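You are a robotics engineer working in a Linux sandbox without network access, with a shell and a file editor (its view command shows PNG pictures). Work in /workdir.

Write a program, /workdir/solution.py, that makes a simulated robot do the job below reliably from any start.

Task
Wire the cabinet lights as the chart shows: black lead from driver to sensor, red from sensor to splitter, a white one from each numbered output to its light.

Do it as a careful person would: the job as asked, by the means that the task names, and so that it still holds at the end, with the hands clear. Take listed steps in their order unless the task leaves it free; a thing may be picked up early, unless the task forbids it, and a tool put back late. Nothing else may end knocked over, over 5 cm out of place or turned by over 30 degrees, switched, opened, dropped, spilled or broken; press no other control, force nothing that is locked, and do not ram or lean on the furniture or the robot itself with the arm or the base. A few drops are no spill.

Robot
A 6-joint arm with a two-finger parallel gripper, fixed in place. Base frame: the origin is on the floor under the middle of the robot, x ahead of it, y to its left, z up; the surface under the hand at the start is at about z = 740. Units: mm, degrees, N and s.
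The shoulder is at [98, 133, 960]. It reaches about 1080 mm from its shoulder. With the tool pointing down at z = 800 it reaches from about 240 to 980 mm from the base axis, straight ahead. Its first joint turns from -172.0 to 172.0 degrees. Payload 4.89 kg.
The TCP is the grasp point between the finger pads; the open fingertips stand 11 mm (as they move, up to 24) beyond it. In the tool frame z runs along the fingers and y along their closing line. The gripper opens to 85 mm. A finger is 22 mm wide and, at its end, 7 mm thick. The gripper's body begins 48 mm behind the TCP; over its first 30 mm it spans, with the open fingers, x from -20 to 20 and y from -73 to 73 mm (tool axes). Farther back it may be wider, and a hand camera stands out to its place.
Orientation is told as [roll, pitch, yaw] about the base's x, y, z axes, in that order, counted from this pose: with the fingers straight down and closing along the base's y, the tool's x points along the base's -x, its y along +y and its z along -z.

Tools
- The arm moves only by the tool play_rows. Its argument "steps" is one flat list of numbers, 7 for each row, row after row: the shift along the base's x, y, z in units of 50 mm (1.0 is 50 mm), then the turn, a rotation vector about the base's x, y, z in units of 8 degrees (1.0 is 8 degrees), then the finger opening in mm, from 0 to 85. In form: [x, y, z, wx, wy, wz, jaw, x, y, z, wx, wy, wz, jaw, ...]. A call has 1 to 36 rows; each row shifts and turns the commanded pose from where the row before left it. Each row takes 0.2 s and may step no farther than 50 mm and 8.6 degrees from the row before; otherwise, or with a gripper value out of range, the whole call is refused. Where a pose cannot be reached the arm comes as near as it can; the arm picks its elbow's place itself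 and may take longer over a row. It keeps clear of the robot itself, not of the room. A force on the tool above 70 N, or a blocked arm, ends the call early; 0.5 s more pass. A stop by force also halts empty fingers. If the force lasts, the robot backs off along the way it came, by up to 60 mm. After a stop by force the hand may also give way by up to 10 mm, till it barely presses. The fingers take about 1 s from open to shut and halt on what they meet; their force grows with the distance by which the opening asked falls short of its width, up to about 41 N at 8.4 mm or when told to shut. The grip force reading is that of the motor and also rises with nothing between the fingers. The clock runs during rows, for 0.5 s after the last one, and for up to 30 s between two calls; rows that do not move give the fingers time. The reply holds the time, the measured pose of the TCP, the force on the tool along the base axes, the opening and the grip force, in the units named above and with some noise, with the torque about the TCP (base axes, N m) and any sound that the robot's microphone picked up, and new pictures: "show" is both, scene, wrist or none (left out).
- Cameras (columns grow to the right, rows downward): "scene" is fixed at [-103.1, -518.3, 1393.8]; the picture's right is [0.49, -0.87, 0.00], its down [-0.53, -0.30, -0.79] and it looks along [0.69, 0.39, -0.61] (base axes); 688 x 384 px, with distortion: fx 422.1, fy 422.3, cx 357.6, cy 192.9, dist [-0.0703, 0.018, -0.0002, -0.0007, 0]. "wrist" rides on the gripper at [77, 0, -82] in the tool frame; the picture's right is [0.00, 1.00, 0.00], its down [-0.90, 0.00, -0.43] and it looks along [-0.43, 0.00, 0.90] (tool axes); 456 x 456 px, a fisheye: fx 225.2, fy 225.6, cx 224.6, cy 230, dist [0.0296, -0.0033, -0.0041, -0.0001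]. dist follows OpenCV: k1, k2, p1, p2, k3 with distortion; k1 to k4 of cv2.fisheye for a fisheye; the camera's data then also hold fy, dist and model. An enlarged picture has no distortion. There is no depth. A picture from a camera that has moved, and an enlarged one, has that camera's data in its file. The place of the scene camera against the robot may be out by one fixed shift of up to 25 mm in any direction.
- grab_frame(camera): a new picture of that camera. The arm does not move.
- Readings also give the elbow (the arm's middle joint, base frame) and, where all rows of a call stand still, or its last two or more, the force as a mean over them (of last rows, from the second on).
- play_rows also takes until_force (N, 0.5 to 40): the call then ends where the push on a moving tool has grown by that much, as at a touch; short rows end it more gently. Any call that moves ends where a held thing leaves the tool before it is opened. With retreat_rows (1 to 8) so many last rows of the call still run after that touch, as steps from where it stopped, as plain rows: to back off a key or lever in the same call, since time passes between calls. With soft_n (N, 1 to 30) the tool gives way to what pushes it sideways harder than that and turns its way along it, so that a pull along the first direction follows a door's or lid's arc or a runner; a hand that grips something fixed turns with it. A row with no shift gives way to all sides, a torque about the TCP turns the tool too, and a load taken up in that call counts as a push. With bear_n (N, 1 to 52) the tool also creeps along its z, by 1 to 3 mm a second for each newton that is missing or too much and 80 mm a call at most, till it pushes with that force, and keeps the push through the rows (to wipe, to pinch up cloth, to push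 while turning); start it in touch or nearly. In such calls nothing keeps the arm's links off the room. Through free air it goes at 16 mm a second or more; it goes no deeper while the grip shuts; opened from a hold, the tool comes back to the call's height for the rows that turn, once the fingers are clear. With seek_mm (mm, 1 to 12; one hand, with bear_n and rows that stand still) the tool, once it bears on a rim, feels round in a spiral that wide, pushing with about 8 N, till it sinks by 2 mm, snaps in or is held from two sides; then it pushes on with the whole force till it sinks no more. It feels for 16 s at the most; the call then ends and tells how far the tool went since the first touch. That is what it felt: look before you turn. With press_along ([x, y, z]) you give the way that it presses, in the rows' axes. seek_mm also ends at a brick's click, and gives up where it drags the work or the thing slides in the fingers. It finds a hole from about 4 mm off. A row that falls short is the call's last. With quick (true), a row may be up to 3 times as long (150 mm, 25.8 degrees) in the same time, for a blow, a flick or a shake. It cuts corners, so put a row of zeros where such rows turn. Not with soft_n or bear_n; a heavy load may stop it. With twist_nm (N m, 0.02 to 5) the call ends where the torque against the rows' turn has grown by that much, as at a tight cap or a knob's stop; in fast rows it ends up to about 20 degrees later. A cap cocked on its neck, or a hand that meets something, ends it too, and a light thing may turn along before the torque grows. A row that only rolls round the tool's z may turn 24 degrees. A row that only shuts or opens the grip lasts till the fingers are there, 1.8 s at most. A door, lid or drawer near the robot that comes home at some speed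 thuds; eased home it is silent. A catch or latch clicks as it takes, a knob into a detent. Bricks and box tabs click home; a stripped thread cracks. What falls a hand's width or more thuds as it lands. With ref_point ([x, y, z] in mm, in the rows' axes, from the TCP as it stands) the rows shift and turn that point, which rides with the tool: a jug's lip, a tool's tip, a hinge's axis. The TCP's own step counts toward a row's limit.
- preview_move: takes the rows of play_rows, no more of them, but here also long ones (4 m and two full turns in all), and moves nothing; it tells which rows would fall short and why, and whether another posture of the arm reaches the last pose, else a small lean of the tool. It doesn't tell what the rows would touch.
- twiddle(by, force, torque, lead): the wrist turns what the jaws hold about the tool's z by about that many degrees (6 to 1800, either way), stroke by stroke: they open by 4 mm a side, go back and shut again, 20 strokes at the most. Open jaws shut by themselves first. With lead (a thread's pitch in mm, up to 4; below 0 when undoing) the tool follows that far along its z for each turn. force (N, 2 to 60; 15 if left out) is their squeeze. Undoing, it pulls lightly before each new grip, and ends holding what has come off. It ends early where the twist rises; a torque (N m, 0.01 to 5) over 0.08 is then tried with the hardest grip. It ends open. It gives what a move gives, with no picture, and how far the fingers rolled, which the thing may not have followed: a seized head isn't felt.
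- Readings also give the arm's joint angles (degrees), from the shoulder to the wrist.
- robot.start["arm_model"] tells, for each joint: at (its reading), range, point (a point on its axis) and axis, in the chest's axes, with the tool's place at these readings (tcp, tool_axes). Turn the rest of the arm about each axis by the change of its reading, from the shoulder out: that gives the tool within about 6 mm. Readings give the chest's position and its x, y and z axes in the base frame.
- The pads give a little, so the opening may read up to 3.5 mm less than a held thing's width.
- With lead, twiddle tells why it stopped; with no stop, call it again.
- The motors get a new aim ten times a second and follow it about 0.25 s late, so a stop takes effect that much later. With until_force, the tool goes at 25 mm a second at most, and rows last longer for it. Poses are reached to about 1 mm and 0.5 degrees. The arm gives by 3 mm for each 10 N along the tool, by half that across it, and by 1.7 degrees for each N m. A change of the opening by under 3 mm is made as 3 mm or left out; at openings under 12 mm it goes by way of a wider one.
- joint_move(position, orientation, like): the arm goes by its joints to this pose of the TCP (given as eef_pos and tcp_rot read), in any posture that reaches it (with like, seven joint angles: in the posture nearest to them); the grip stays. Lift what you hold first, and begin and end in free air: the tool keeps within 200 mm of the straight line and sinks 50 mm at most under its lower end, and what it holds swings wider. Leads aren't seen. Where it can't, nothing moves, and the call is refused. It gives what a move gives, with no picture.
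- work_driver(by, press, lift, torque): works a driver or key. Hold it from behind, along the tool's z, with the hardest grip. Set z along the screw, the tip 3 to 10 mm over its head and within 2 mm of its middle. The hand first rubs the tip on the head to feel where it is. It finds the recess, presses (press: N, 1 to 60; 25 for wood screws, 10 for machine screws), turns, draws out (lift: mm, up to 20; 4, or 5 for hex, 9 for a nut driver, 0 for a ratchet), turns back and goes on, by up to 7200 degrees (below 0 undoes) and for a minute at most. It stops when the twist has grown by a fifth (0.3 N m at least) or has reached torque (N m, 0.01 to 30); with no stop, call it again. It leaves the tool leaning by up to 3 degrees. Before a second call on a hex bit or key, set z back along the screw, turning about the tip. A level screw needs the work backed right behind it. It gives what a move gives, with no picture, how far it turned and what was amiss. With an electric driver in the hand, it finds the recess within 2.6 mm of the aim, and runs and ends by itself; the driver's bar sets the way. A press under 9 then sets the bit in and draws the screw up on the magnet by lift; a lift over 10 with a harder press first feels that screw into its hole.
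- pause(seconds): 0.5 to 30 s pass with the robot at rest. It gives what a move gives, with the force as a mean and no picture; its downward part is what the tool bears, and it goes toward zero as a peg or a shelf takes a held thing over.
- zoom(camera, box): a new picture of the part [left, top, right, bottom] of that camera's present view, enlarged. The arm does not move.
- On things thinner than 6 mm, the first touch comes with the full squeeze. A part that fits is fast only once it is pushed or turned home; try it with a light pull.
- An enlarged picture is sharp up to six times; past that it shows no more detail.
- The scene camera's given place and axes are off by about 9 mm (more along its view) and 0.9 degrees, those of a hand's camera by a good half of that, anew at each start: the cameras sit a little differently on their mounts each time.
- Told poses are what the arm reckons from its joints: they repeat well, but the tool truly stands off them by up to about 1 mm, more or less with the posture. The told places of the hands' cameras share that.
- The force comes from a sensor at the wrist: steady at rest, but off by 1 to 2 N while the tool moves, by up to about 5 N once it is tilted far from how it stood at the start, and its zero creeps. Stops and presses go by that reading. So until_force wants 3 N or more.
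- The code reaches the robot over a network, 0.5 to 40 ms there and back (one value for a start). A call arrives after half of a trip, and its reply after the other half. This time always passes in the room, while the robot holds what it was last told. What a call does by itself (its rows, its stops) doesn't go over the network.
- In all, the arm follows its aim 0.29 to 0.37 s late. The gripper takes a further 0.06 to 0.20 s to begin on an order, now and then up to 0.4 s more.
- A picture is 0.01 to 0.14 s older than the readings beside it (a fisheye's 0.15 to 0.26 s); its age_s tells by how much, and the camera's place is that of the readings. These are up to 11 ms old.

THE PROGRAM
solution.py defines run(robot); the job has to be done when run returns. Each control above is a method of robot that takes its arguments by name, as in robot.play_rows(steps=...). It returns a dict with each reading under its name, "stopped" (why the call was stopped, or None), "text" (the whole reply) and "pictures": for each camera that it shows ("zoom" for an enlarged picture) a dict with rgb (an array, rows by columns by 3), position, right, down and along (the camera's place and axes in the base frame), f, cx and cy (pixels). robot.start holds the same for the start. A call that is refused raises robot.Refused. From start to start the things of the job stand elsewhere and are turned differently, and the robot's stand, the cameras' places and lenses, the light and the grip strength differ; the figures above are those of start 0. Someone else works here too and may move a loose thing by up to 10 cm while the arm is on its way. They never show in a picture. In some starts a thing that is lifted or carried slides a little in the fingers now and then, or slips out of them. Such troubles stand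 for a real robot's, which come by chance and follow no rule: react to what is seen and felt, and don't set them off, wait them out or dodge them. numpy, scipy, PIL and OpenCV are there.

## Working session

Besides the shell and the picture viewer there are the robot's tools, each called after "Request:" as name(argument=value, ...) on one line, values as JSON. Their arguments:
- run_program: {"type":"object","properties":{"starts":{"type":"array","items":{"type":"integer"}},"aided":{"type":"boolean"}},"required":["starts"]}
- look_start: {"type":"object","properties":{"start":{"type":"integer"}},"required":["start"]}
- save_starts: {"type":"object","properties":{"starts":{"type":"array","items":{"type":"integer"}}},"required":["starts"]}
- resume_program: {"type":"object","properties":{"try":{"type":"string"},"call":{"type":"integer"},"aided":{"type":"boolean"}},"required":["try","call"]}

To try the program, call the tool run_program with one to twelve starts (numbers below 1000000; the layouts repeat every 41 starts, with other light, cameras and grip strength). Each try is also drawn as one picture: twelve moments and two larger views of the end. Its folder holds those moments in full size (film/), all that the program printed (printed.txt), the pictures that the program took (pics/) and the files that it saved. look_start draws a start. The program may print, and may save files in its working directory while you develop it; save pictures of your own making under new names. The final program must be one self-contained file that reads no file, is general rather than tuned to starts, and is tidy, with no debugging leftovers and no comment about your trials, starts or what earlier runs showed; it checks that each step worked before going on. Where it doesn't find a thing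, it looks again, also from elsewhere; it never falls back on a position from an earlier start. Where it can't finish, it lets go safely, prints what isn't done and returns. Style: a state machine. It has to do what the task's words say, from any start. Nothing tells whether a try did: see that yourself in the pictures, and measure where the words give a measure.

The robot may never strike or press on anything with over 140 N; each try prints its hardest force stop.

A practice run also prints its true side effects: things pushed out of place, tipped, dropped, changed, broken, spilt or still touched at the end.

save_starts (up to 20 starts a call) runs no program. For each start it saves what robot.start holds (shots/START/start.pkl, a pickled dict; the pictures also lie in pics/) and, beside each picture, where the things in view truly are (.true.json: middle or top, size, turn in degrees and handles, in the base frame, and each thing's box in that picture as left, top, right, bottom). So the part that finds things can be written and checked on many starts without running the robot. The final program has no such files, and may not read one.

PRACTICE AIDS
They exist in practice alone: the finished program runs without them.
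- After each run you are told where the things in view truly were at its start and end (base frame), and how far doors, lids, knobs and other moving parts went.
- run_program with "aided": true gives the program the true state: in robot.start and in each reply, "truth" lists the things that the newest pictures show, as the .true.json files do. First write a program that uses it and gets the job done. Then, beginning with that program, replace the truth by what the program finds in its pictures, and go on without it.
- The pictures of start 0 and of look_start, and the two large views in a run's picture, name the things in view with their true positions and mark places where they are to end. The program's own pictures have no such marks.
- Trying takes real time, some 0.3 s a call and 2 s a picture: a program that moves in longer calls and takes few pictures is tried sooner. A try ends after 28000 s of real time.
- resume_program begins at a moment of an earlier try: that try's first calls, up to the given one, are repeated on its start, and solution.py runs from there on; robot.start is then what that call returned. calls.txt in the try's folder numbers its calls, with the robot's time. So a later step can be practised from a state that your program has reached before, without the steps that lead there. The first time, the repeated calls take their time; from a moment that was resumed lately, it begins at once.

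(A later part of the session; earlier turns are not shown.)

```bash
cd /workdir; cat src/f_plan.py
```

```text
# ---------------------------------------------------------------- choosing holds and moves

class Grasp(Enum):
    """What the fingers close on, with its width."""
    FLANKS = 14.0
    ENDS = 26.0
    CABLE = 3.2


@dataclass
class Hold:
    """A way to hold a lead.

    `offset` is the tool's place ahead and to the left of the point, `tilt` its turn, roll and pitch.
    """
    kind: Grasp
    plug: Plug
    point: np.ndarray
    heading: float
    cost: float
    jaw: float
    gap: float
    offset: tuple = (0.0, 0.0)
    tilt: tuple = (0.0, 0.0, 0.0)

    def pose(self):
        """The tool's pose, with its lowest corner `gap` above the table."""
        angles = np.array([self.heading, 0.0, 0.0]) + self.tilt
        axes = tool_axes(angles)
        lowest = abs(axes[2]) @ [6.0, self.jaw / 2 + 7.0, 5.0] + 5.0 * (1 + axes[2, 2]) * (self.tilt[2] != 0)
        back = BITE + (lowest + self.gap - self.point[2]) / -axes[2, 2]
        return self.point + self.offset @ unit(self.heading + np.array([0.0, 90.0])) - back * axes[:, 2], angles


def lead_line(plug, step=3.0):
    """A lead from the pin of this plug on: points, their distance from that plug, and their radii."""
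    corners = np.vstack([plug.at(np.array([20.0, 0.0])), plug.cable, plug.mate.at(np.array([0.0, 20.0]))])
    runs = np.r_[0.0, np.cumsum(np.linalg.norm(np.diff(corners, axis=0), axis=1))] - 20.0
    run = np.arange(-20.0, runs[-1], step)
    to_plug = np.minimum(abs(run), abs(run - runs[-2]))
    points = np.stack([np.interp(run, runs, column) for column in corners.T], axis=1)
    return points, run, np.select([to_plug < 7.0, to_plug < 22.0], [7.5, 4.0], 2.0)


def towed(lines, index, goals):
    """Where lines of points come to lie when point `index` of each is drawn to its goal."""
    moved = np.array(np.broadcast_to(lines, (len(goals), *lines.shape[-2:])))
    links = np.linalg.norm(np.diff(moved, axis=1), axis=2, keepdims=True)
    shifts = goals - moved[:, index]
    count = int(np.linalg.norm(shifts, axis=1).max() / 20.0) + 1
    for _ in range(count):
        moved[:, index] += shifts / count
        for side, stop in ((-1, -1), (1, moved.shape[1])):
            for i in range(index + side, stop, side):
                gap = moved[:, i] - moved[:, i - side]
                length = np.linalg.norm(gap, axis=1, keepdims=True) + 1e-9
                moved[:, i] -= gap * np.maximum(1 - links[:, min(i, i - side)] / length, 0)
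    return moved


def shortening(line, index, other, goals):
    """By how much the stretch of a line between two of its points has to buckle."""
    return np.maximum(np.linalg.norm(line[index] - line[other]) - np.linalg.norm(goals - line[other], axis=1), 0)


class Bench:
    """The leads as last seen, and what the hand can do among them."""

    def __init__(self, hand, top, plugs, attempts):
        self.hand, self.top, self.plugs, self.attempts = hand, top, plugs, np.reshape(attempts, (-1, 3))
        self.lines = {plug: lead_line(plug) for plug in plugs}
        self.firsts = [plug for plug in plugs if plugs.index(plug) < plugs.index(plug.mate)]
        self.loops = np.vstack([self.lines[p][0] for p in self.firsts
                                if p.socket and p.mate.socket and p.colour != "white"] or [FAR_AWAY[:3]])
        self.face = np.array([(x, 0.0, z, 1.0) for x in np.arange(*RAIL_ENDS, 5.0)
                              for z in np.linspace(2.0, RAIL_HEIGHT, 6)])

    def other_leads(self, plug):
        """All the other leads, as rows of x, y, z and radius."""
        return np.vstack([np.c_[self.lines[p][0], self.lines[p][2]] for p in self.firsts if plug not in (p, p.mate)]
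                         + [FAR_AWAY])

    def things_around(self, plug, run):
        """Whatever the fingers must miss when they take this plug's lead at `run` mm from the plug."""
        points, runs, radii = self.lines[plug]
        things = np.vstack([self.face, self.other_leads(plug), np.c_[points, radii][abs(runs - run) > 26.0]])
        return things[np.linalg.norm(things[:, :2] - points[np.argmin(abs(runs - run)), :2], axis=1) < 110.0]

    def buried(self, plug, lines=None):
        """How deep each point of a white lead lies under the black and red loops (negative if clear)."""
        lines = self.lines[plug][0] if lines is None else lines
        low, high = self.loops.min(axis=0), self.loops.max(axis=0)
        x, y = lines[..., 0], lines[..., 1]
        return np.min([x - low[0], high[0] - x, y - low[1]], axis=0) - 999.0 * (plug.colour != "white")

    def covered(self, plug):
        """Whether a white lead lies on top of this black or red one, and would get caught in its loop."""
        cover = self.top.sample(lead_line(plug, 1.0)[0][None, 35:-35] + CABLE_Z * UP)[0][0]
        return np.sum((cover[:, 2] > 0.7) & (cover[:, COLOURS.index(plug.colour)] < 0.3)) >= 2

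    def beneath(self, socket, plug):
        """The other white plugs that this one would hide from above once it is in that socket."""
        return [p for p in self.plugs if p.colour == plug.colour == "white" and not p.socket and p is not plug
                and abs(p.position[0] - SOCKET_X[socket]) < 45.0 and p.position[1] > -55.0]

    # ---- holds

    @staticmethod
    def room(things, position, angles, jaw):
        """The least distance between the gripper and these things."""
        x, y, z = ((things[:, :3] - position) @ tool_axes(angles)).T
        wide, thick = 11.0 + 0.3 * np.maximum(-z - 15.0, 0), jaw / 2 + 7.0 + 0.49 * np.maximum(14.0 - z, 0)
        gaps = np.max([abs(x) - wide, abs(y) - thick, z - BITE - 5.0], axis=0) - things[:, 3]
        return gaps.min(initial=99.0)

    def best_of(self, holds, things):
        """The cheapest of these holds that is within reach and has room; places already tried cost more."""
        best = None
        for hold in sorted(holds, key=lambda h: h.cost):
            if best and best.cost <= hold.cost:
                break
            position, angles = hold.pose()
            room = self.room(things, position, angles, hold.jaw)
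            if room > 0.8 and self.hand.reaches(position - np.outer([0.0, HOVER], tool_axes(angles)[:, 2]), angles):
                apart = np.linalg.norm(self.attempts - position, axis=1)
                hold.cost += (0.25 * max(0.0, (1.5 if hold.gap > 4 else 4.0) - room)
                              + 0.8 * np.sum(apart < 5.0) + 1.2 * np.sum(apart < 25.0))
                best = hold if not best or hold.cost < best.cost else best
        return best

    def plug_hold(self, plug, seating):
        """A hold on a lying plug; for `seating`, one that leaves its front free for the socket."""
        if plug.socket or not plug.score:
            return None
        alongs, turns, pitches = (((-2.5, -5, -8), (0,), (0, -12, -22)) if seating
                                  else ((0, -6, 6, -12, 12), (0, 180), (0, -15, 15, -25, 25)))
        holds = [Hold(Grasp.FLANKS, plug, plug.position, plug.heading,
                      0.04 * abs(along) + 0.06 * abs(roll) + 0.03 * abs(pitch) + 0.15 * gap + 0.04 * (26 - jaw)
                      + turn / 400, jaw, gap, (along, 0.0), (turn, roll, pitch))
                 for jaw, along, turn, pitch in itertools.product((26.0, 20.0), alongs, turns, pitches)
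                 for roll, gap in ((0, 2.0), (0, 5.5), (-10, 1.5), (10, 1.5), (-18, 1.0), (18, 1.0))]
        holds += [Hold(Grasp.ENDS, plug, plug.position, plug.heading, 2.2 + 0.1 * abs(aside) + 0.03 * abs(pitch),
                       36.0, 9.0, (0.0, aside), (turn, 0, pitch))
                  for aside, turn, pitch in itertools.product((0, -3, 3, -6, 6), (90, -90), (0, -12, 12, -20, 20))
                  if not seating]
        things = self.things_around(plug, 0.0)
        hold = self.best_of(holds, things)
        if hold:
            body = plug.at(np.arange(-20.0, 21.0, 4.0))
            hold.cost += 1.2 * (cKDTree(self.other_leads(plug)[:, :2]).query(body[:, :2])[0].min() < 5.0)
        return hold

    def holds_on_lead(self, plug):
        """Holds all along this plug's lead, each with its distance from the plug."""
        points, runs, _ = self.lines[plug]
        holds = [(0.0, self.plug_hold(plug, False)), (runs[-1] - 20.0, self.plug_hold(plug.mate, False))]
        for i in np.flatnonzero((runs > 38.0) & (runs < runs[-1] - 58.0))[::5]:
            if points[i, 2] < 5.0 and points[i, 1] > TABLE_EDGE + 10:
                options = [Hold(Grasp.CABLE, plug, points[i], heading_of(points[i - 2] - points[i + 2]),
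                                1.0 + 0.02 * abs(pitch) + turn / 400, 14.0, 0.0, tilt=(turn, 0, pitch))
                           for turn in (0, 180) for pitch in (0, -15, 15)]
                holds.append((runs[i], self.best_of(options, self.things_around(plug, runs[i]))))
        return [(run, hold) for run, hold in holds if hold]

    def seat_angles(self, hold, socket):
        """The tool's angles with the held plug in this socket; it leans over if it has to."""
        position, angles = hold.pose()
        offset = (position - hold.point) @ tool_axes(angles)
        for roll in (0, 10, -10, 18, -18, 25, -25, 32, -32, 40, -40):
            angles = np.array([FACING, roll, hold.tilt[2]])
            home = [SOCKET_X[socket], -BODY, SOCKET_Z] + tool_axes(angles) @ offset
            if self.hand.reaches(home + np.array([[0, 8, 0], [0, -50, 0], [0, -50, 20]]), angles):
                return angles
        return None

    # ---- moves

    def trouble(self, plug, lines, weights):
        """How hard the lying plugs will be to take, once this plug's lead lies along each of the lines."""
        others = self.other_leads(plug)
        cables, tall = cKDTree(others[:, :2]), cKDTree(others[others[:, 2] + others[:, 3] > 9.0, :2])
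        total = 0.1 * np.maximum(TABLE_EDGE + 30.0 - lines[..., 1].min(axis=1), 0)
        for lying in [p for p in self.plugs if not p.socket]:
            if lying in (plug, plug.mate):
                body = lines[:, 1:4] if lying is plug else lines[:, -4:-1]
                to_cable, to_tall = (tree.query(body[..., :2])[0].min(axis=1) for tree in (cables, tall))
                spare = self.hand.posture(body[:, 1] * [1, 1, 0] + 26.0 * UP, (FACING, 0, 0))[0]
                cost = 4.0 * ramp(body[:, 1, 1], -55.0, -15.0) + 0.04 * np.maximum(-20.0 - spare, 0)
                total += 0.1 * np.maximum(TABLE_EDGE + 45.0 - body[:, 1, 1], 0)
            else:
                gaps = np.linalg.norm(lines[:, :, None, :2] - lying.at(np.array([-8.0, 8.0]))[:, :2], axis=3)
                to_cable, to_tall, cost = gaps.min(axis=(1, 2)), gaps[:, [2, -3]].min(axis=(1, 2)), 0.0
            cost += 3.0 * ramp(-to_cable, -26.0, -6.0) + 3.0 * ramp(-to_tall, -42.0, -18.0)
            total += weights.get(lying, 0.3) * cost
        depth = self.buried(plug, lines)
        return total + max(weights.get(plug, 0.0), weights.get(plug.mate, 0.0)) * (
            4.0 * ramp(depth.max(axis=1), -35.0, 10.0) + 0.35 * ramp(depth, 0.0, 15.0).sum(axis=1))

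    def shifts_of(self, plug, target):
        """Moves of this plug's lead that may free the target, each as (cost, hold, shift, line)."""
        others = self.other_leads(plug)
        cables = cKDTree(others[:, :2])
        snags = cKDTree(np.vstack([others[others[:, 2] > 12.0, :2], self.loops[:, :2]]))
        line, runs, _ = lead_line(plug, 10.0)
        line, last = line * [1, 1, 0], len(line) - 1
        shifts = np.array([far * unit(heading) for far in (35, 60, 90, 130, 180) for heading in range(0, 360, 20)])
        weights = {target: 1.0}
        before = self.trouble(plug, line[None], weights)
        for run, hold in self.holds_on_lead(plug):
            index = int(np.argmin(abs(runs - run)))
            goals = line[index] + shifts
            stiff = np.exp(-((runs - runs[index]) / 70.0) ** 2)[:, None]
            lines = stiff * (line + shifts[:, None]) + (1 - stiff) * towed(line, index, goals)
            travel = np.linalg.norm(lines - line, axis=2)
            path = line[index, :2] + np.linspace(0.1, 1.0, 19)[:, None] * shifts[:, None, :2]
            cost = (hold.cost + self.trouble(plug, lines, weights) - before + 0.005 * np.linalg.norm(shifts, axis=1)
                    + 0.8 * (cables.query(path)[0].min(axis=1) < 6.0))
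            if target is plug:
                cost += 0.002 * run + 3.0 * ramp(-travel[:, 2], -25.0, 0.0)
            for end, tip in ((plug, 2), (plug.mate, last - 2)):
                stretch = 10.0 * abs(tip - index)
                if end.socket or stretch > 130.0:
                    buckle = shortening(line, index, index + np.clip(tip - index, -20, 20), goals)
                    cost += 0.015 * buckle + 25.0 * (buckle / stretch) ** 2
                if end.socket:
                    cost[travel[:, tip] > 3.0] = np.inf
            cost[np.any((goals[:, :2] < [-150.0, TABLE_EDGE + 25.0]) | (goals[:, :2] > [790.0, -45.0]), axis=1)] = np.inf
            clearance = np.minimum(22.0, snags.query(line[index, :2])[0] - 1.0)
            cost[snags.query(path)[0].min(axis=1) < clearance] = np.inf
            position, angles = hold.pose()
            for i in np.argsort(cost)[:6]:
                if np.isfinite(cost[i]) and self.hand.reaches(position + shifts[i], angles):
                    yield cost[i], hold, shifts[i], (plug, lines[i])
                    break

    def shift_for(self, target):
        """The best move of the target's lead, or of one that lies close to it, to free that plug."""
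        close = [p for p in self.firsts if target not in (p, p.mate)
                 and np.linalg.norm(self.lines[p][0][:, :2] - target.position[:2], axis=1).min() < 20.0]
        moves = [move for plug in [target] + close for move in self.shifts_of(plug, target)]
        return min(moves, key=lambda move: move[0], default=None)

    def stance(self, point, angles):
        """The pose nearest to this one in which the arm can hold a plug, as (point, angles)."""
        inward = (MIDDLE - point) * [1, 1, 0]
        points = point + np.linspace(0, 1, 21)[:, None] * inward
        options = []
        for turn, pitch in itertools.product(range(-90, 91, 15), range(0, -61, -15)):
            turned = np.array([angles[0] + turn, 0.0, pitch])
            spare, twist = self.hand.posture(points - BITE * tool_axes(turned)[:, 2], turned)
            cost = (np.linalg.norm(points - point, axis=1) + 0.7 * abs(turn) + 0.5 * abs(pitch - angles[2])
                    + 20.0 * np.maximum(20.0 - spare, 0) + 20.0 * np.maximum(abs(twist) - 155.0, 0))
            options.append((cost.min(), points[cost.argmin()], turned))
        return min(options, key=lambda option: option[0])[1:]

    def hoist_for(self, hold):
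        """The poses that draw a held lead straight up until it hangs free."""
        top = CABLE_LENGTH[hold.plug.colour] + 110.0
        way = [(hold.point, hold.pose()[1] * [1, 0, 0] + [0, 0, -30])]
        for z in np.linspace(0, top, 4)[1:]:
            x, y, _ = way[-1][0]
            way.append(self.stance(np.array([x, min(y, -100.0), z]), way[-1][1]))
        return way[1:]

    def lay_for(self, plug, socket):
        """The line, from the tail on, along which a hanging lead is best laid towards a socket."""
        length, end = CABLE_LENGTH[plug.colour] - 50.0, np.array([SOCKET_X[socket], -90.0, 0.0])
        others = self.other_leads(plug)
        cables, tall = cKDTree(others[:, :2]), cKDTree(np.vstack([others[others[:, 2] + others[:, 3] > 9.0, :2], self.loops[:, :2]]))
        share = np.linspace(0, 1, 25)[:, None]
        options = []
        for x, y in itertools.product(TAIL_X[plug.colour], np.arange(-200.0, -79.0, 20.0)):
            tail = np.array([x, y, 0.0])
            for dx, depth in itertools.product((0.0, 60.0, 120.0), np.arange(-290.0, -90.0, 25.0)):
                bends = np.array([(2 * x + end[0]) / 3, depth, 0.0]), np.array([(x + 2 * end[0]) / 3 + dx * np.sign(end[0] - x), depth, 0.0])
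                line = ((1 - share) ** 3 * tail + 3 * share * (1 - share) ** 2 * bends[0]
                        + 3 * share ** 2 * (1 - share) * bends[1] + share ** 3 * end)
                laid = np.linalg.norm(np.diff(line, axis=0), axis=1).sum()
                cost = (abs(laid - length) / 20.0 + dx / 100.0 + 0.1 * max(TABLE_EDGE + 40.0 - line[:, 1].min(), 0)
                        + 2.0 * ramp(-cables.query(tail[:2])[0], -50.0, 0.0) + 4.0 * ramp(-tall.query(tail[:2])[0], -80.0, 0.0)
                        + ((y + 140.0) / 50.0) ** 2)
                options.append((cost, line))
        return min(options, key=lambda option: option[0])[1]

    def lowering(self, line, top):
        """The poses that lay a lead, hanging from this height, along a line."""
        runs = np.r_[0.0, np.cumsum(np.linalg.norm(np.diff(line, axis=0), axis=1))]
        way = [self.stance(line[0] + top * UP, (FACING, 0.0, -30.0))]
        for point, run in zip(line[::4], runs[::4]):
            z = top - 70.0 - run * (top - 160.0) / runs[-1]
            way.append(self.stance(point + z * UP, (FACING, 0.0, -30.0 * ramp(z, 100.0, 250.0))))
        return way

    def swing_for(self, plug, socket):
        """The turning points on the way of a lead's second plug: round the wired loops, without tugging."""
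        x = SOCKET_X[socket]
        between = self.loops[(self.loops[:, 0] > plug.position[0] - 10.0) & (self.loops[:, 0] < x - 30.0), 1]
        out = between.min(initial=-35.0 if plug.colour != "white" else -85.0) - 30.0
        way = np.array([[plug.position[0], min(plug.position[1], out), 0.0], [x, out, 0.0]])
        anchor = plug.mate.at(-SLEEVE - 15.0) * [1, 1, 0]
        limit = max(np.linalg.norm(plug.position - anchor) - 10.0, 0.8 * CABLE_LENGTH[plug.colour])
        way = anchor + (way - anchor) * np.minimum(1, limit / np.linalg.norm(way - anchor, axis=1))[:, None]
        return way + CARRY_Z * UP
```

```bash
cd /workdir; cat src/g_job.py; cat src/z_dev.py
```

```text
# ---------------------------------------------------------------- the job

class State(Enum):
    FIND_RAIL = auto()
    CALIBRATE = auto()
    SURVEY = auto()
    CHOOSE = auto()
    APPROACH = auto()
    TAKE = auto()
    SHIFT = auto()
    CARRY = auto()
    PUSH_HOME = auto()
    LET_GO = auto()
    PRESS_AGAIN = auto()
    FINISH = auto()
    DONE = auto()


class Job:
    """The state machine; each state is a method that returns the next state."""

    def __init__(self, robot):
        self.hand = Hand(robot)
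        self.guesses = rail_candidates(View.of(robot.start["pictures"]["scene"]))
        self.searches = self.rounds = 0
        self.seated = {}            # socket: name of the plug in it
        self.bonds = {}             # how sure it is that two named plugs share a cable
        self.close_looks = []       # (plug as surveyed, plug as seen from close by or None)
        self.attempts = []          # tool positions of the holds tried since a plug last went in
        self.tried = Counter()      # other set-backs since then
        self.bench = self.hold = self.socket = self.way = self.grip = self.outcome = None

    def run(self):
        state = State.FIND_RAIL
        while state is not State.DONE:
            state = getattr(self, state.name.lower())()

    def find_rail(self):
        """Look at the most likely place of the rail from above."""
        hand = self.hand
        hand.move(hand.aim * [1, 1, 0] + max(hand.aim[2], 340.0) * UP)
        self.searches += 1
        if not self.guesses or self.searches > 8:
            print("The rail was not found.")
            return State.FINISH
        guess = self.guesses.pop(0)[1]
        hand.rail, hand.mount = guess, np.zeros(6)
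        hand.look_from(SURVEY_EYES[0])
        score, hand.rail = rail_candidates(hand.wide())[0]
        if score < 1.2:
            return State.FIND_RAIL
        if np.linalg.norm(guess.from_base(hand.rail.to_base(SURVEY_EYES[0])) - SURVEY_EYES[0]) > 100.0:
            self.guesses.insert(0, (score, hand.rail))
            return State.FIND_RAIL
        return State.CALIBRATE

    def calibrate(self):
        """Sight the sockets from several sides, for the rail's place and the camera's seat."""
        hand, sightings = self.hand, []
        for eye, heading, spans in SIGHTING_STATIONS:
            hand.look_from(np.array(eye, float), heading)
            for left, right in spans:
                slack, depths = (15.0, [0.0]) if sightings else (30.0, [0.0, -12.0, 12.0, -24.0, 24.0, -36.0, 36.0])
                view = hand.zoom([[x, 0, z] for x in (left - slack, right + slack) for z in (20, 55)])
                pixels = max((find_sockets(hand.corrected(view), slack, y) for y in depths), key=len)
                if len(pixels) >= (1 if sightings else 4):
                    sightings.append((view, pixels))
                    hand.rail, hand.mount, misses = fit_rail(sightings, hand.rail)
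            if not sightings:
                return State.FIND_RAIL
        return State.SURVEY if np.sum(misses < 1.0) >= 18 else State.FIND_RAIL

    def survey(self):
        """Look over the whole table and work out which plugs belong together."""
        hand = self.hand
        self.rounds += 1
        if self.rounds > MOST_ROUNDS:
            return State.FINISH
        hand.jaw = 60.0
        eye = SURVEY_EYES[self.tried["look"] % len(SURVEY_EYES)]
        if not hand.look_from(eye, pitch=13.0) and np.linalg.norm(hand.camera().position - eye) > 60.0:
            self.rise()
            return State.SURVEY
        views = [hand.corrected(hand.zoom(level_grid([x, x + 290.0], [TABLE_EDGE, 0.0], 0.0)))
                 for x in (-250.0, 40.0, 330.0, 620.0)]
        top = top_view(views, (-250.0, TABLE_EDGE - 6), (910.0, 6.0), 0.5)
        plugs = [plug for colour in COLOURS for plug in self.read_leads(top, colour)]
        self.bench = Bench(hand, top, plugs, self.attempts)
        return State.CHOOSE

    def lying_plugs(self, top, colour, seated):
        """What may be lying plugs of this colour, put right by the looks from close by."""
        shadows = [top.locate(top.project(plug.at(-6.0)), PLUG_Z) for plug in seated]
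        lying = [plug for plug in find_plugs(top, colour)
                 if plug.at(SLEEVE)[1] < 5.0 and all(np.linalg.norm(plug.position - s) > 15.0 for s in shadows)]
        for plug, (surveyed, seen) in itertools.product(lying, self.close_looks):
            if surveyed.colour == colour and np.linalg.norm(plug.position - surveyed.position) < 10.0:
                plug.reverse = None
                if seen:
                    plug.position, plug.heading = seen.position, seen.heading
                else:
                    plug.score *= 0.5
        return sorted(lying, key=lambda plug: -plug.score)

    def read_leads(self, top, colour):
        """The plugs of one colour, seated or lying, each with its mate and cable."""
        links = [link for c, *link in CHART if c == colour]
        seated = {s: Plug.seated(colour, s, self.seated[s]) for link in links for s in link if s in self.seated}
        for socket, plug in list(seated.items()):
            if top.sample(plug.at(-np.arange(14.0, 24.0))[None])[0][..., :3].sum(axis=-1).mean() < 0.4:
                del seated[socket], self.seated[socket]
        lying = self.lying_plugs(top, colour, seated.values())[:2 * len(links) - len(seated) + 2]
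        recognise(lying, [plug for plug in (self.bench.plugs if self.bench else ())
                          if plug.colour == colour and plug.name not in self.seated.values()])
        costs, wired = cable_costs(top, colour), []
        for first, second in ([seated.pop(s) for s in link] for link in links if set(link) <= set(seated)):
            ways = follow_cable(top, costs, first, [second])
            first.mate, second.mate = second, first
            first.cable = ways.get(second, ways[None])[1]
            second.cable = first.cable[::-1]
            wired += [first, second]
        return wired + pair_up(top, costs, list(seated.values()) + lying, len(links) - len(wired) // 2, self.bonds)

    def open_jobs(self):
        """The (plug, socket) pairs that may be done next; the plug is None where it is not in sight."""
        lying = [plug for plug in self.bench.plugs if not plug.socket]
        for colour, first, second in CHART[:2] + [(c, b, a) for c, a, b in CHART[:1:-1]]:
            for socket, partner in ((first, second), (second, first)):
                if socket not in self.seated:
                    ends = [p for p in lying if p.colour == colour and p.mate.socket == (partner if partner in self.seated else "")]
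                    return [(plug, socket) for plug in ends or [None]]
        return []

    def seating_for(self, plug, socket):
        """How to bring this plug to its socket, as (cost, hold, way, outcome); None if it must be freed first."""
        bench, attempts = self.bench, len(self.attempts)
        if plug.mate.socket and (plug.margin < 10.0 and attempts < 6 or bench.buried(plug).max() > 10.0 + 8.0 * attempts):
            return None
        hold = bench.plug_hold(plug, seating=True)
        if not hold or hold.cost > 3.6 + self.tried["look"] or bench.seat_angles(hold, socket) is None:
            return None
        if plug.mate.socket:
            return hold.cost, hold, [(point, None) for point in bench.swing_for(plug, socket)], (plug, None)
        wired = np.vstack([bench.lines[p][0] for p in bench.firsts if p.socket and p.mate.socket] or [FAR_AWAY[:3]])
        points, runs, _ = bench.lines[plug]
        crossing = cKDTree(wired[:, :2]).query(points[:, :2])[0] < 4.0
        cost = hold.cost + 3.0 * (1 - plug.score) + 3.0 * ramp(-runs[crossing].min(initial=999.0), -250.0, 0.0)
        line = bench.lay_for(plug, socket)
        way = bench.hoist_for(hold)
        return cost, hold, way + bench.lowering(line, way[-1][0][2]), (plug, np.vstack([line[::-1], line[0], line[0]]))

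    def choose(self):
        """Decide on the next move: a plug into its socket, or first a lead into the clear."""
        bench, jobs, options, targets = self.bench, self.open_jobs(), [], []
        if self.hand.popped:
            return State.PRESS_AGAIN
        if not jobs:
            return State.FINISH
        for rank, (plug, socket) in enumerate(jobs):
            if plug:
                targets.append(plug)
                seating = self.seating_for(plug, socket)
                if seating:
                    options.append((seating[0], socket, *seating[1:]))
        if options:
            _, self.socket, self.hold, self.way, self.outcome = min(options, key=lambda option: option[0])
            return State.APPROACH
        unsure = not targets or not targets[0].score or targets[0].margin < 10.0
        moves = [] if unsure and self.tried["look"] < 2 else filter(None, map(bench.shift_for, targets))
        move = min(moves, key=lambda move: move[0], default=None)
        if move is None:
            self.tried["look"] += 1
            return State.SURVEY if self.tried["look"] < 8 else State.FINISH
        _, self.hold, self.way, self.outcome = move
        self.socket = None
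        return State.APPROACH

    def approach(self):
        """Hover over the hold and see from close by where it is now."""
        hand, hold = self.hand, self.hold
        position, angles = hold.pose()
        self.attempts.append(position)
        hover = position - HOVER * tool_axes(angles)[:, 2]
        hand.settle(hover, angles, jaw=hold.jaw)
        if np.linalg.norm(hand.position - hover) > 15.0:
            return State.SURVEY
        low, high = hold.point[:2] - 42.0, hold.point[:2] + 42.0
        view = hand.corrected(hand.zoom(level_grid([low[0], high[0]], [low[1], high[1]], 0.0)))
        top = top_view([view], low, high, 0.5)
        if hold.kind is Grasp.CABLE:
            across = hold.point + np.arange(-5.0, 5.1, 0.5)[:, None] * unit(hold.heading + 90)
            cover = top.sample(across[None])[0][0, :, COLOURS.index(hold.plug.colour)]
            if cover.sum() < 3.0:
                return State.SURVEY
            hold.point = cover @ across / cover.sum()
            return State.TAKE
        seen = next((plug for plug in find_plugs(top, hold.plug.colour)
                     if plug.score > 0.6 and np.linalg.norm(plug.position - hold.point) < 12.0), None)
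        if seen and seen.reverse and seen.reverse.score > seen.score - 0.05:
            seen = min(seen, seen.reverse, key=lambda plug: abs(wrap(plug.heading - hold.heading)))
        if not seen or abs(wrap(seen.heading - hold.heading)) > 25.0:
            self.close_looks.append((hold.plug, seen))
            return State.SURVEY
        hold.point, hold.heading = seen.position, seen.heading
        return State.TAKE

    def take(self):
        """Lower the fingers by feel, close them and check by the width what they hold."""
        hand, hold = self.hand, self.hold
        position, angles = hold.pose()
        down = tool_axes(angles)[:, 2]
        self.grip = None
        hand.settle(position - 45.0 * down, angles, step=20.0)
        hand.move(position + 4.0 * (hold.kind is not Grasp.FLANKS) * down, angles, step=4.0, until_force=4.0)
        if (position - hand.position) @ down > 3.0:
            return State.LET_GO
        hand.move(jaw=0.0, rest=1)
        if not self.holding():
            return State.LET_GO
        self.grip = (hand.position - hold.point) @ hand.axes
        self.close_looks.clear()
        hold.plug.play = hold.plug.mate.play = 40.0
        return State.CARRY if self.socket else State.SHIFT

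    def holding(self):
        return abs(self.hand.width - self.hold.kind.value) < 2.5

    def draw(self, point, angles=None):
        """Carry the held part of a lead to this point, unless it tugs; tell whether it got there."""
        hand = self.hand
        angles = hand.angles if angles is None else angles
        return hand.move(point + tool_axes(angles) @ self.grip, angles, step=15.0,
                         until_force=min(8.0 + 4.0 * self.tried["tug"], 24.0)) and self.holding()

    def held_point(self):
        return self.hand.position - self.hand.axes @ self.grip

    def expect_outcome(self):
        """Tell the next look where the plugs of the moved lead should be found."""
        plug, line = self.outcome
        if line is not None:
            plug.position, plug.mate.position = (line[i] * [1, 1, 0] + PLUG_Z * UP for i in (2, -3))

    def shift(self):
        """Move the held part of a lead across the table."""
        lifted = self.hold.point + (22.0 if self.hold.kind is Grasp.FLANKS else 14.0) * UP
        if self.draw(lifted + [0, -4, 0]) and self.draw(lifted + self.way):
            self.expect_outcome()
        return State.LET_GO

    def carry(self):
        """Bring the plug, turned the right way, to just in front of its socket."""
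        hand, hold = self.hand, self.hold
        angles = self.bench.seat_angles(hold, self.socket)
        if angles is not None and self.draw(hold.point - 25.0 * hand.axes[:, 2] + [0, -3, 0]):
            if self.way[0][1] is None:
                self.draw(self.way[0][0], hand.angles * [1, 0, 1])
                self.draw(self.way[-1][0], angles)
            else:
                for k, (point, turned) in enumerate(self.way):
                    if k < 3:
                        self.draw(point, turned)
                    else:
                        hand.move(point + tool_axes(turned) @ self.grip, turned, step=15.0, turn=4.0, rest=8 * (k == 3))
                    if FILM and k in (0, 1, 2, 3, 6):
                        hand.robot.grab_frame(camera="scene")
                if angles[1]:
                    self.draw(self.way[-1][0], angles)
                self.bonds[frozenset((hold.plug.name, hold.plug.mate.name))] = 50.0
            mouth = np.array([SOCKET_X[self.socket], -BODY, SOCKET_Z])
            if self.holding() and self.draw(mouth + [0, -50, 20], angles) and self.draw(mouth + [0, -24, 2]):
                self.expect_outcome()
                return State.PUSH_HOME
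        self.tried["tug"] += self.holding()
        return State.LET_GO

    def push_home(self):
        """Feel for the socket with the pin, then push harder step by step until the plug snaps home."""
        hand = self.hand
        home = [SOCKET_X[self.socket], -BODY, SOCKET_Z] + tool_axes(hand.angles) @ self.grip
        down = tool_axes(hand.angles * [1, 1, 0])[:, 2]
        hand.settle()
        hand.settle(home + [0, -15, 0], step=8.0)
        free, felt = hand.force, {}
        for offset in (0.0, -4.0, 4.0, -8.0, 8.0):
            hand.move(home + offset * down + [0, -15, 0], step=8.0)
            hand.move(home + offset * down + [0, -4, 0], step=4.0, rest=2)
            felt[offset] = (free - hand.force)[1]
            if felt[offset] < 9.0 or "snap" in hand.heard:
                break
            hand.move(home + offset * down + [0, -15, 0], step=8.0)
        else:
            offset = min(felt, key=lambda offset: felt[offset] + 0.5 * abs(offset))
            hand.move(home + offset * down + [0, -15, 0], step=8.0)
        for beyond in np.arange(2.0, 24.0, 3.0):
            if "snap" in hand.heard or (free - hand.force)[1] > 50.0 or not self.holding():
                break
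            hand.move(home + offset * down + [0, beyond, 0], step=4.0, rest=2)
        if "snap" not in hand.heard:
            hand.move(home + offset * down + [0, -65, 0], step=8.0)
            return State.LET_GO
        hand.move(hand.aim + [0, 2, 0], step=4.0, rest=2)
        hand.move(hand.position - [0, 0.5, 0], step=4.0)
        self.seated[self.socket] = self.hold.plug.name
        self.attempts.clear()
        self.tried.clear()
        self.grip = None
        return State.LET_GO

    def let_go(self):
        """Lay down what is still in the air, open the fingers a little and draw them straight out."""
        hand, hold = self.hand, self.hold
        if self.grip is not None and self.holding():
            spot = self.held_point()
            spot[1:] = np.clip(spot[1], TABLE_EDGE + 25.0, -25.0), hold.point[2] + 1.0
            angles = np.array([hand.angles[0], *hold.tilt[1:]])
            for _ in range(6):
                if not hand.reaches(spot + np.array([[0, 0, BITE], [0, 0, 150.0]]), angles):
                    spot[0] += 25.0 * np.sign(SURVEY_EYES[0, 0] - spot[0])
            hand.move(spot + tool_axes(angles) @ self.grip, angles, step=4.0, until_force=4.0)
            if hold.kind is not Grasp.CABLE:
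                hold.plug.position, hold.plug.play = spot, 8.0
        hand.move(jaw=max(hold.jaw - 2.0, hand.width + 7.0), rest=1)
        if self.socket in self.seated:
            hand.move(hand.aim - 30.0 * hand.axes[:, 2], step=15.0)
            hand.move(hand.aim * [1, 1, 0] + 140.0 * UP)
        else:
            hand.move(hand.aim - 30.0 * hand.axes[:, 2], step=15.0, until_force=5.0)
            self.rise()
        return State.SURVEY

    def press_again(self):
        """A plug has been heard to come out: take each one that is still in a socket and push it home."""
        hand = self.hand
        for plug in [plug for plug in self.bench.plugs if plug.socket]:
            hold = Hold(Grasp.FLANKS, plug, plug.position, FACING, 0.0, 26.0, SOCKET_Z - 5.0, (-5.0, 0.0))
            angles = self.bench.seat_angles(hold, plug.socket)
            down = tool_axes(angles)[:, 2]
            position = plug.at(-5.0) - BITE * down
            hand.settle(position - HOVER * down, angles, jaw=hold.jaw)
            if hand.move(position, angles, step=4.0, until_force=5.0):
                hand.move(jaw=0.0, rest=1)
                if abs(hand.width - hold.kind.value) < 4.0:
                    hand.move(position + [0, 24, 0], step=2.0, until_force=40.0)
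                    hand.move(hand.position - [0, 0.5, 0], step=4.0)
                hand.move(jaw=hold.jaw, rest=1)
            hand.move(hand.aim - 30.0 * down, step=15.0, until_force=5.0)
            self.rise()
        hand.popped = False
        return State.SURVEY

    def rise(self):
        """Draw the open hand up by feel; where a lead hangs on a finger, give it slack and try again."""
        hand = self.hand
        for heading in (90, 180, 0, 270, 90, 0):
            if hand.move(hand.aim * [1, 1, 0] + max(hand.aim[2], 170.0) * UP, step=20.0, until_force=6.0):
                return
            hand.move(hand.aim + 25.0 * unit(heading) - 10.0 * UP, step=5.0, until_force=6.0)

    def finish(self):
        """Leave the hand high above the table and tell what is not done."""
        hand = self.hand
        hand.move(hand.aim * [1, 1, 0] + max(hand.aim[2], 250.0) * UP, jaw=60.0)
        for colour, first, second in CHART:
            if not {first, second} <= set(self.seated):
                print(f"Not done: the {colour} lead from {first} to {second}.")
        return State.DONE


def run(robot):
    Job(robot).run()


# ---- development hooks
import pickle, time, traceback
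LOG = []; KEEP = []
_out = open('dev.txt', 'w'); _print = print
def print(*a): _print(*a, file=_out, flush=True)
def _d(v): return dict(v.__dict__)
_top_view = top_view
def top_view(views, low, high, cell):
    t = _top_view(views, low, high, cell); JOB.last = (views, t); return t
def _picture(job, n):
    views, top = job.last
    g = level_grid(np.arange(-250, 910, 0.8), np.arange(40, -300, -0.8), 0.0)
    best = np.full(g.shape[:2], -1e9); out = np.zeros(g.shape, np.uint8)
    for t in views:
        im, m = t.sample(g); k = m > best; out[k] = im[k]; best[k] = m[k]
    px = lambda P: ((top.locate(top.project(P), 0.0)[..., :2] - [-250, 40]) / [0.8, -0.8]).round().astype(np.int32)
    cols = [(0, 200, 255), (0, 255, 0), (255, 0, 255), (0, 0, 255), (255, 255, 0), (0, 128, 128)]
    for k, p in enumerate(job.bench.firsts):
        cv2.polylines(out, [px(job.bench.lines[p][0])], False, cols[k % 6], 1)
    cv2.putText(out, str(n), (5, 25), 0, 0.8, (255, 0, 0), 2)
    cv2.imwrite('top%02d.jpg' % n, out[..., ::-1])
def run(robot):
    global JOB
    job = JOB = Job(robot); hand = job.hand; state = State.FIND_RAIL; t0 = time.time()
    calls = [0]
    for name in ('play_rows', 'zoom', 'grab_frame', 'pause'):
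        def counted(f=getattr(robot, name), name=name, **k):
            calls[0] += 1; r = f(**k)
            if name == 'play_rows' and (r['stopped'] or r.get('heard') or state is State.PUSH_HOME or 'out of reach' in r['text']):
                print('      #%d' % calls[0], hand.rail.from_base(r['eef_pos']).round(1), (np.array(r.get('mean force', r['wrist_force'])) @ hand.rail.axes).round(1), r['width'], r.get('heard', ''), str(r['stopped'] or '').replace('the force on the tool changed by as much as','touch')[:90], r.get('out of reach, approached as far as the arm can', ''))
            return r
        setattr(hand, 'robot', hand.robot if hand.robot is not robot else type('R', (), {})())
        setattr(hand.robot, name, counted)
    try:
        while state is not State.DONE:
            if FORCE_POP and state is State.CHOOSE and len(job.seated) == 12 and FORCE_POP.pop() and job.rounds % 2: hand.popped = True
            nxt = getattr(job, state.name.lower())()
            info = ''
            if state is State.CALIBRATE: info = str((hand.rail, hand.mount.round(2)))
            if state is State.SURVEY and nxt is State.CHOOSE:
                _picture(job, job.rounds)
                LOG.append(dict(kind='survey', n=job.rounds, views=[_d(v) for v in job.last[0]], seated=list(job.seated), rail=_d(hand.rail), plugs=[(p.colour, p.socket, p.position, p.heading, p.score, id(p.name), id(p.mate.name), p.margin) for p in job.bench.plugs])); KEEP.append(job.bench.plugs)
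                info = 'R%d ' % job.rounds + ' '.join('%s%s/%.0f' % (p.colour[0], '*' if p.socket and p.mate.socket else '%.2f' % min(p.score, p.mate.score), min(p.margin, 999)) for p in job.bench.firsts)
            if state is State.CHOOSE and nxt is State.APPROACH:
                h = job.hold; info = '%s | %s %s %s h%.0f c%.1f j%.0f g%.1f a%.0f,%.0f %s' % (job.socket or 'SHIFT', h.kind.name.lower(), h.plug.colour[0], h.point[:2].round(), h.heading, h.cost, h.jaw, h.gap, *h.offset, h.tilt if any(h.tilt) else '') + ' way %s' % (' '.join(str(np.round(np.r_[w[0], [] if w[1] is None else w[1][::2]]).astype(int).tolist()).replace(' ', '') for w in (job.way if len(job.way) < 4 else [job.way[k] for k in (2, 3, 7)])) if job.socket else np.round(job.way)) + (' exp %s' % job.outcome[1][[2, -3], :2].round().astype(int).tolist() if job.outcome[1] is not None else '')
            if state is State.APPROACH:
                LOG.append(dict(kind='near', n=job.rounds, views=[_d(v) for v in job.last[0]], hold=(job.hold.kind.name, job.hold.plug.colour, job.hold.point, job.hold.heading)))
                info = '%s h%.0f' % (job.hold.point[:2].round(1), job.hold.heading)
            if state is State.TAKE: info = 'w%.1f z%.1f' % (hand.width, hand.position[2])
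            if state is State.CARRY and nxt is State.PUSH_HOME and INHAND:
                v = hand.corrected(hand.zoom(hand.position + np.array([[x, y, z] for x in (-30, 32) for y in (-20, 20) for z in (12, 26)]) @ hand.axes.T))
                LOG.append(dict(kind='hand', n=job.rounds, views=[_d(v)], pose=(hand.position, hand.axes), colour=job.hold.plug.colour, along=job.hold.offset[0]))
            if info or nxt in (State.SURVEY, State.LET_GO, State.FINISH) and state is not State.LET_GO:
                print('#%d %.0fs %s>%s %s' % (calls[0], hand.reading['clock'], state.name, nxt.name, info))
            state = nxt
    except Exception:
        traceback.print_exc(); print(traceback.format_exc())
    pickle.dump(LOG, open('log.pkl', 'wb'))
    print('END seated', len(job.seated), 'rounds', job.rounds)
    _print('END seated', len(job.seated), 'rounds', job.rounds, 'real %.0f' % (time.time() - t0))
INHAND = False
FORCE_POP = []
FILM = True
```

```bash
cd /workdir; cat dev/lib.py; cat dev/t3.py; cat dev/land.py; cat dev/v3.py; cat dev/odd.sh dev/brief.sh; ls runs | tail -8; ls runs/022* | head -20
```

```text
import sys,pickle,glob,json,time
for f in sorted(glob.glob('/workdir/src/[a-g]_*.py')): exec(compile(open(f).read(),f,'exec'))
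def load(d):
    L=pickle.load(open(d+'/log.pkl','rb')); L['rail']=Frame(**L['rail']); L['sight']=[(View(**v),p) for v,p in L['sight']]
    L['tiles']=[View(**t) for t in L['tiles']]; L['wide']=View(**L['wide']); return L
def tile(ims,n):
    h=max(i.shape[0] for i in ims); w=max(i.shape[1] for i in ims)
    G=np.zeros((h*((len(ims)+n-1)//n),w*n,3),np.uint8)
    for k,i in enumerate(ims): G[k//n*h:k//n*h+i.shape[0],k%n*w:k%n*w+i.shape[1]]=i if i.ndim==3 else i[...,None]
    return G
def save(name,im): cv2.imwrite('/workdir/dev/'+name,im[...,::-1] if im.ndim==3 else im)
def surveys(d): return {e['n']:e for e in pickle.load(open('/workdir/runs/%s/log.pkl'%d,'rb')) if e['kind']=='survey'}
def top_of(e): return top_view([View(**v) for v in e['views']],(-250.0,TABLE_EDGE-6),(910.0,6.0),0.5)
class _R: pass
def job_at(d,n):
    import geo
    e=surveys(d)[n]; r=_R(); r.start=geo.start(int(d.split('start')[1])%41); j=Job(r); j.hand.rail=Frame(**e['rail']); j.seated={s:object() for s in e['seated']}
    top=top_of(e); j.bench=Bench(j.hand,top,[p for c in COLOURS for p in j.read_leads(top,c)],[]); return j,top
exec(open('/workdir/dev/lib.py').read())
for a in sys.argv[1:]:
  d,ns=a.split(':')
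  for n in map(int,ns.split(',')):
    t0=time.time(); j,top=job_at(d,n); t1=time.time(); st=j.choose(); t2=time.time()
    print(d,n,st,j.socket,j.hold.point.round(),round(j.hold.heading),'%.1f %.1f'%(t1-t0,t2-t1))
    for p,a in j.way: print('   ',p.round(),a)
exec(open('/workdir/dev/lib.py').read())
import re
for d in sorted(glob.glob('/workdir/runs/%s*'%sys.argv[1])):
    d=d.split('/')[-1]; S=surveys(d); n=0
    for l in open('/workdir/runs/%s/dev.txt'%d):
        m=re.search(r'CHOOSE R(\d+)',l)
        if m: n=int(m.group(1))
        m=re.search(r'APPROACH (.*?) \|.* exp \[\[.*\], \[(.*?)\]\]',l)
        if m and n+1 in S and m.group(1) in S[n+1]['seated']:
            P=np.array(eval(m.group(2))); pl=S[n+1]['plugs']; a=[p for p in pl if p[1]==m.group(1)][0]; b=[p for p in pl if p[5]==a[6]][0]
            print(d,n,m.group(1),P,b[2][:2].round(),(b[2][:2]-P).round(),round(float(b[3])),round(b[4],2))
import sys
exec(open('/workdir/dev/lib.py').read())
ims=[]
for a in sys.argv[1:]:
    d,ns=a.split(':')
    for n in ns.split(','):
        im=cv2.imread('/workdir/runs/%s/top%02d.jpg'%(d,int(n)))[:400,100:1350,::-1].copy(); cv2.putText(im,d.split('_')[1]+' R'+n,(5,60),0,0.8,(255,0,0),2)
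        ims.append(cv2.resize(im,None,fx=0.72,fy=0.72,interpolation=cv2.INTER_AREA))
save('v.png',tile(ims,2))
#!/bin/sh
# rounds that were not a plain, first-time insertion
/workdir/dev/brief.sh $1 | awk '!(/snap/ && !/touch|left|row |pop|thud|LET_GO/) && !/FINISH/ && NF' | sed 's/b\*\/0 //; s/r\*\/0 //; s/w\*\/0 //g; s/was asked//g; s/ exp \[\[[^;]*;/ ;/' | cut -c1-330
#!/bin/sh
# brief.sh run [from] [to]
cut -c1-170 /workdir/runs/$1/dev.txt | awk -v a=${2:-0} -v b=${3:-999} '/SURVEY>CHOOSE R/{r=substr($4,2)+0} r>=a && r<=b' | grep -v "APPROACH>TAKE\|SHIFT>LET_GO\|PUSH_HOME>LET_GO\|CALIBRATE" | grep -v "^      #.*14\.[0-9]   $" | sed 's/; the commanded.*//; s/(the readings.*//; s/SURVEY>CHOOSE //; s/CHOOSE>APPROACH //; s/(0.0, 0.0, 0.0)//; s/(0, 0, 0)//; s/stopped in row//' | awk '{ if ($3 ~ /^R[0-9]+$/) printf "\n%s", $0; else { if ($2 ~ /s$/) {$1="";$2=""}; gsub(/ +/," "); printf " ;%s", $0} } END{print ""}'
021_start117
021_start119
021_start120
021_start121
021_start137
022_start115
022_start117
022_start121
runs/022_start115:
calls.txt
dev.txt
film
film.png
log.pkl
pics
printed.txt
solution.py
top01.jpg
top02.jpg
top03.jpg
top04.jpg
top05.jpg
top06.jpg
top07.jpg
top08.jpg
top09.jpg
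top10.jpg
top11.jpg
```

```bash
cd /workdir; cat runs/022*/*115*/dev.txt | cut -c1-260 | grep -v '^      #' | head -90; cd dev; python land.py 022
```

```text
022_start115 1 driver out [ 120 -100] [ 113. -181.] [ -7. -81.] 26 0.86
022_start115 3 sensor out [ 300 -120] [ 280. -184.] [-20. -64.] 24 0.89
022_start115 5 light 4 [ 290 -120] [ 306. -210.] [ 16. -90.] 166 0.91
022_start115 7 light 3 [ 270 -140] [ 300. -206.] [ 30. -66.] 131 0.91
022_start115 9 light 2 [ 130 -200] [ 118. -242.] [-12. -42.] 171 0.88
022_start115 11 light 1 [ 130 -180] [ 130. -247.] [  0. -67.] 148 0.85
022_start117 1 driver out [  80 -180] [  37. -258.] [-43. -78.] -80 0.0
022_start117 8 sensor out [ 300 -140] [ 268. -200.] [-32. -60.] -16 0.9
022_start121 1 driver out [ 140 -160] [ 135. -185.] [ -5. -25.] 6 0.84
022_start121 3 sensor out [ 300 -120] [ 291. -164.] [ -9. -44.] -4 0.94
022_start121 5 light 4 [ 290 -140] [ 288. -166.] [ -2. -26.] 142 0.87
022_start121 7 light 3 [ 290 -100] [ 304. -161.] [ 14. -61.] 112 0.9
022_start121 9 light 2 [ 130 -160] [ 144. -242.] [ 14. -82.] 159 0.85
022_start121 15 light 1 [ 130 -160] [ 118. -209.] [-12. -49.] 166 0.88cat: 'runs/022*/*115*/dev.txt': No such file or directory
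```

```bash
cd /workdir; cat runs/022_start115/dev.txt | cut -c1-240 | head -70; python dev/v3.py 022_start115:1,2,4,6,8,10,12,13
```

```text
#17 22s CALIBRATE>SURVEY (Frame(x=np.float64(625.0309930423416), y=np.float64(674.368933997846), heading=np.float64(-90.03588113244372), z=740.0), array([ -1.37,   0.65, -10.3 ,   0.46,   0.32,   0.31]))
#22 25s SURVEY>CHOOSE R1 b0.79/119 r0.95/128 w0.90/125 w0.68/114 w0.78/119 w0.74/116
#22 25s CHOOSE>APPROACH driver out | flanks b [-56. -34.] h174 c1.2 j20 g1.5 a-2,0 (0, -10, 0) way [-56,-100,322,174,-30] [120,-100,322,90,-30] [60,-148,174,90,-15] exp [[10, -107], [120, -100]]
#24 33s APPROACH>TAKE [-56.5 -33.3] h174
#27 39s TAKE>CARRY w14.4 z28.7
      #47 [ -0.2 -38.9  61. ] [0.6 0.3 0.3] 14.0   
      #48 [ -0.1 -29.6  59.6] [ 0.2 -0.1  0.1] 14.0   
      #49 [  1.4 -29.2  59.5] [0.3 0.  0.6] 14.0   
      #50 [ -0.2 -21.1  58.3] [-3.6 -5.6 -0.4] 14.0   
      #51 [ -0.4 -18.8  58.7] [ -0.5 -15.    0.2] 14.0   
      #52 [ -0.4 -18.   58.8] [ -0.2 -19.6   1.8] 14.0   
      #53 [ -0.5 -13.6  58.5] [  0.2 -17.7   0.6] 14.0 snap  
      #54 [ -0.5 -13.5  58.5] [  1.2 -21.7   1.2] 14.0   
      #55 [ -0.5 -13.9  58.1] [ 0.5 -0.6 -0.3] 14.0   
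#55 87s PUSH_HOME>LET_GO 
#63 94s SURVEY>CHOOSE R2 b0.86/172 r0.95/177 w0.89/174 w0.68/164 w0.79/169 w0.80/170
#63 94s CHOOSE>APPROACH sensor in | flanks b [ 113. -181.] h26 c2.1 j26 g5.5 a-2,0  way [111,-179,58] [80,-65,58]
#65 100s APPROACH>TAKE [ 117.3 -178.9] h29
#68 106s TAKE>CARRY w14.4 z30.1
      #74 [ 79.2 -39.   62.4] [ 0.8  0.2 -0. ] 14.4   
      #75 [ 78.9 -30.1  61.1] [ 0.2 -0.2  0.4] 14.4   
      #76 [ 79.2 -31.7  59.6] [ 0.2 -0.2  0.3] 14.4   
      #77 [ 79.5 -22.   59.8] [ 0.7 -3.9  1.3] 14.4   
      #78 [ 79.1 -19.   60. ] [  2.9 -12.3   3.4] 14.4   
      #79 [ 79.4 -16.2  60. ] [  2.1 -13.3   2.5] 14.4   
      #80 [ 79.3 -15.   59.7] [  2.7 -18.7   3.1] 14.4 snap  
      #81 [ 79.2 -14.9  59.7] [  2.5 -23.1   3.8] 14.4   
      #82 [ 79.4 -15.3  59.4] [ 0.5 -1.2  2.5] 14.4   
#82 130s PUSH_HOME>LET_GO 
#90 136s SURVEY>CHOOSE R3 b*/0 r0.95/177 w0.90/175 w0.79/169 w0.68/164 w0.80/170
#90 136s CHOOSE>APPROACH sensor out | flanks r [313. -58.] h-176 c0.4 j26 g2.0 a-2,0  way [313,-100,345,-176,-30] [300,-120,345,90,-30] [210,-112,184,90,-15] exp [[135, -96], [300, -120]]
#92 143s APPROACH>TAKE [312.3 -58.2] h-176
#95 149s TAKE>CARRY w14.0 z25.1
      #115 [121.3 -41.   57.5] [-0.3  0.   0. ] 14.0   
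      #116 [120.5 -30.2  55.1] [-0.2 -0.6  0.3] 14.0   
      #117 [120.8 -31.6  56. ] [ 0.2 -1.   0.1] 14.0   
      #118 [119.9 -22.5  55. ] [-2.8 -5.4 -0.5] 14.0   
      #119 [119.6 -19.8  55.2] [ -1.  -15.7   1.5] 14.0   
      #120 [119.6 -16.8  55.2] [ -2.2 -14.2   0.7] 14.0 snap  
      #121 [119.5 -15.6  55.3] [ -1.1 -17.2   1.3] 14.0   
      #122 [119.5 -15.8  55. ] [-0.   2.  -2.4] 14.0   
#122 197s PUSH_HOME>LET_GO 
#130 203s SURVEY>CHOOSE R4 b*/0 r0.89/174 w0.90/175 w0.79/169 w0.68/164 w0.80/170
#130 203s CHOOSE>APPROACH splitter in | flanks r [ 280. -184.] h24 c2.1 j26 g5.5 a-2,0  way [272,-177,58] [200,-65,58]
#132 209s APPROACH>TAKE [ 281.4 -182.6] h24
#135 216s TAKE>CARRY w14.0 z28.8
      #141 [199.9 -38.6  61. ] [-0.1 -0.2  0.1] 14.0   
      #142 [199.8 -30.8  59. ] [-0.2 -0.4  0. ] 14.0   
      #143 [200.4 -30.   60.4] [ 0.  -0.7 -0.3] 14.0   
      #144 [199.7 -20.7  59.1] [-0.7 -5.9 -0.3] 14.0   
      #145 [199.5 -15.7  59.3] [-0.8 -9.8  1.5] 14.0 snap  
      #146 [199.5 -15.1  59.1] [  0.1 -14.9   2.8] 14.0   
      #147 [199.6 -15.3  58.9] [ 0.  -1.9 -0.3] 14.0   
#147 237s PUSH_HOME>LET_GO 
#155 242s SURVEY>CHOOSE R5 b*/0 r*/0 w0.56/64 w0.90/175 w0.79/170 w0.68/165
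#155 242s CHOOSE>APPROACH light 4 | flanks w [  84. -143.] h175 c0.4 j26 g2.0 a-2,0  way [84,-143,610,175,-30] [290,-120,610,90,-30] [498,-188,321,135,-45] exp [[670, -119], [290, -120]]
#157 251s APPROACH>TAKE [  83.4 -142.1] h175
#160 257s TAKE>CARRY w14.0 z26.0
      #180 [706.4 -39.2  59.2] [-0.3 -0.4  0.6] 14.0   
      #181 [705.5 -31.2  56.6] [ 0.  -0.5  0.4] 14.0   
      #182 [705.1 -29.9  56.8] [ 0.  -0.3  0.4] 14.0   
      #183 [704.7 -20.9  55.4] [-2.3 -7.9  0.1] 14.0   
      #184 [704.5 -18.3  55.8] [ -2.2 -18.1   2.3] 14.0   
      #185 [704.5 -14.3  55.9] [ -1.4 -16.5   1.4] 14.0 snap  
      #186 [704.5 -14.   56. ] [ -1.8 -18.8   2. ] 14.0   
      #187 [704.4 -14.3  55.8] [-0.9 -2.9  0.7] 14.0   
#187 322s PUSH_HOME>LET_GO 
#195 329s SURVEY>CHOOSE R6 b*/0 r*/0 w0.56/136 w0.90/175 w0.68/164 w0.91/175
#195 329s CHOOSE>APPROACH output 4 | flanks w [ 306. -210.] h166 c0.4 j26 g2.0 a-2,0  way [315,-206,58] [361,-115,58]
#197 335s APPROACH>TAKE [ 305.1 -208.9] h165
```

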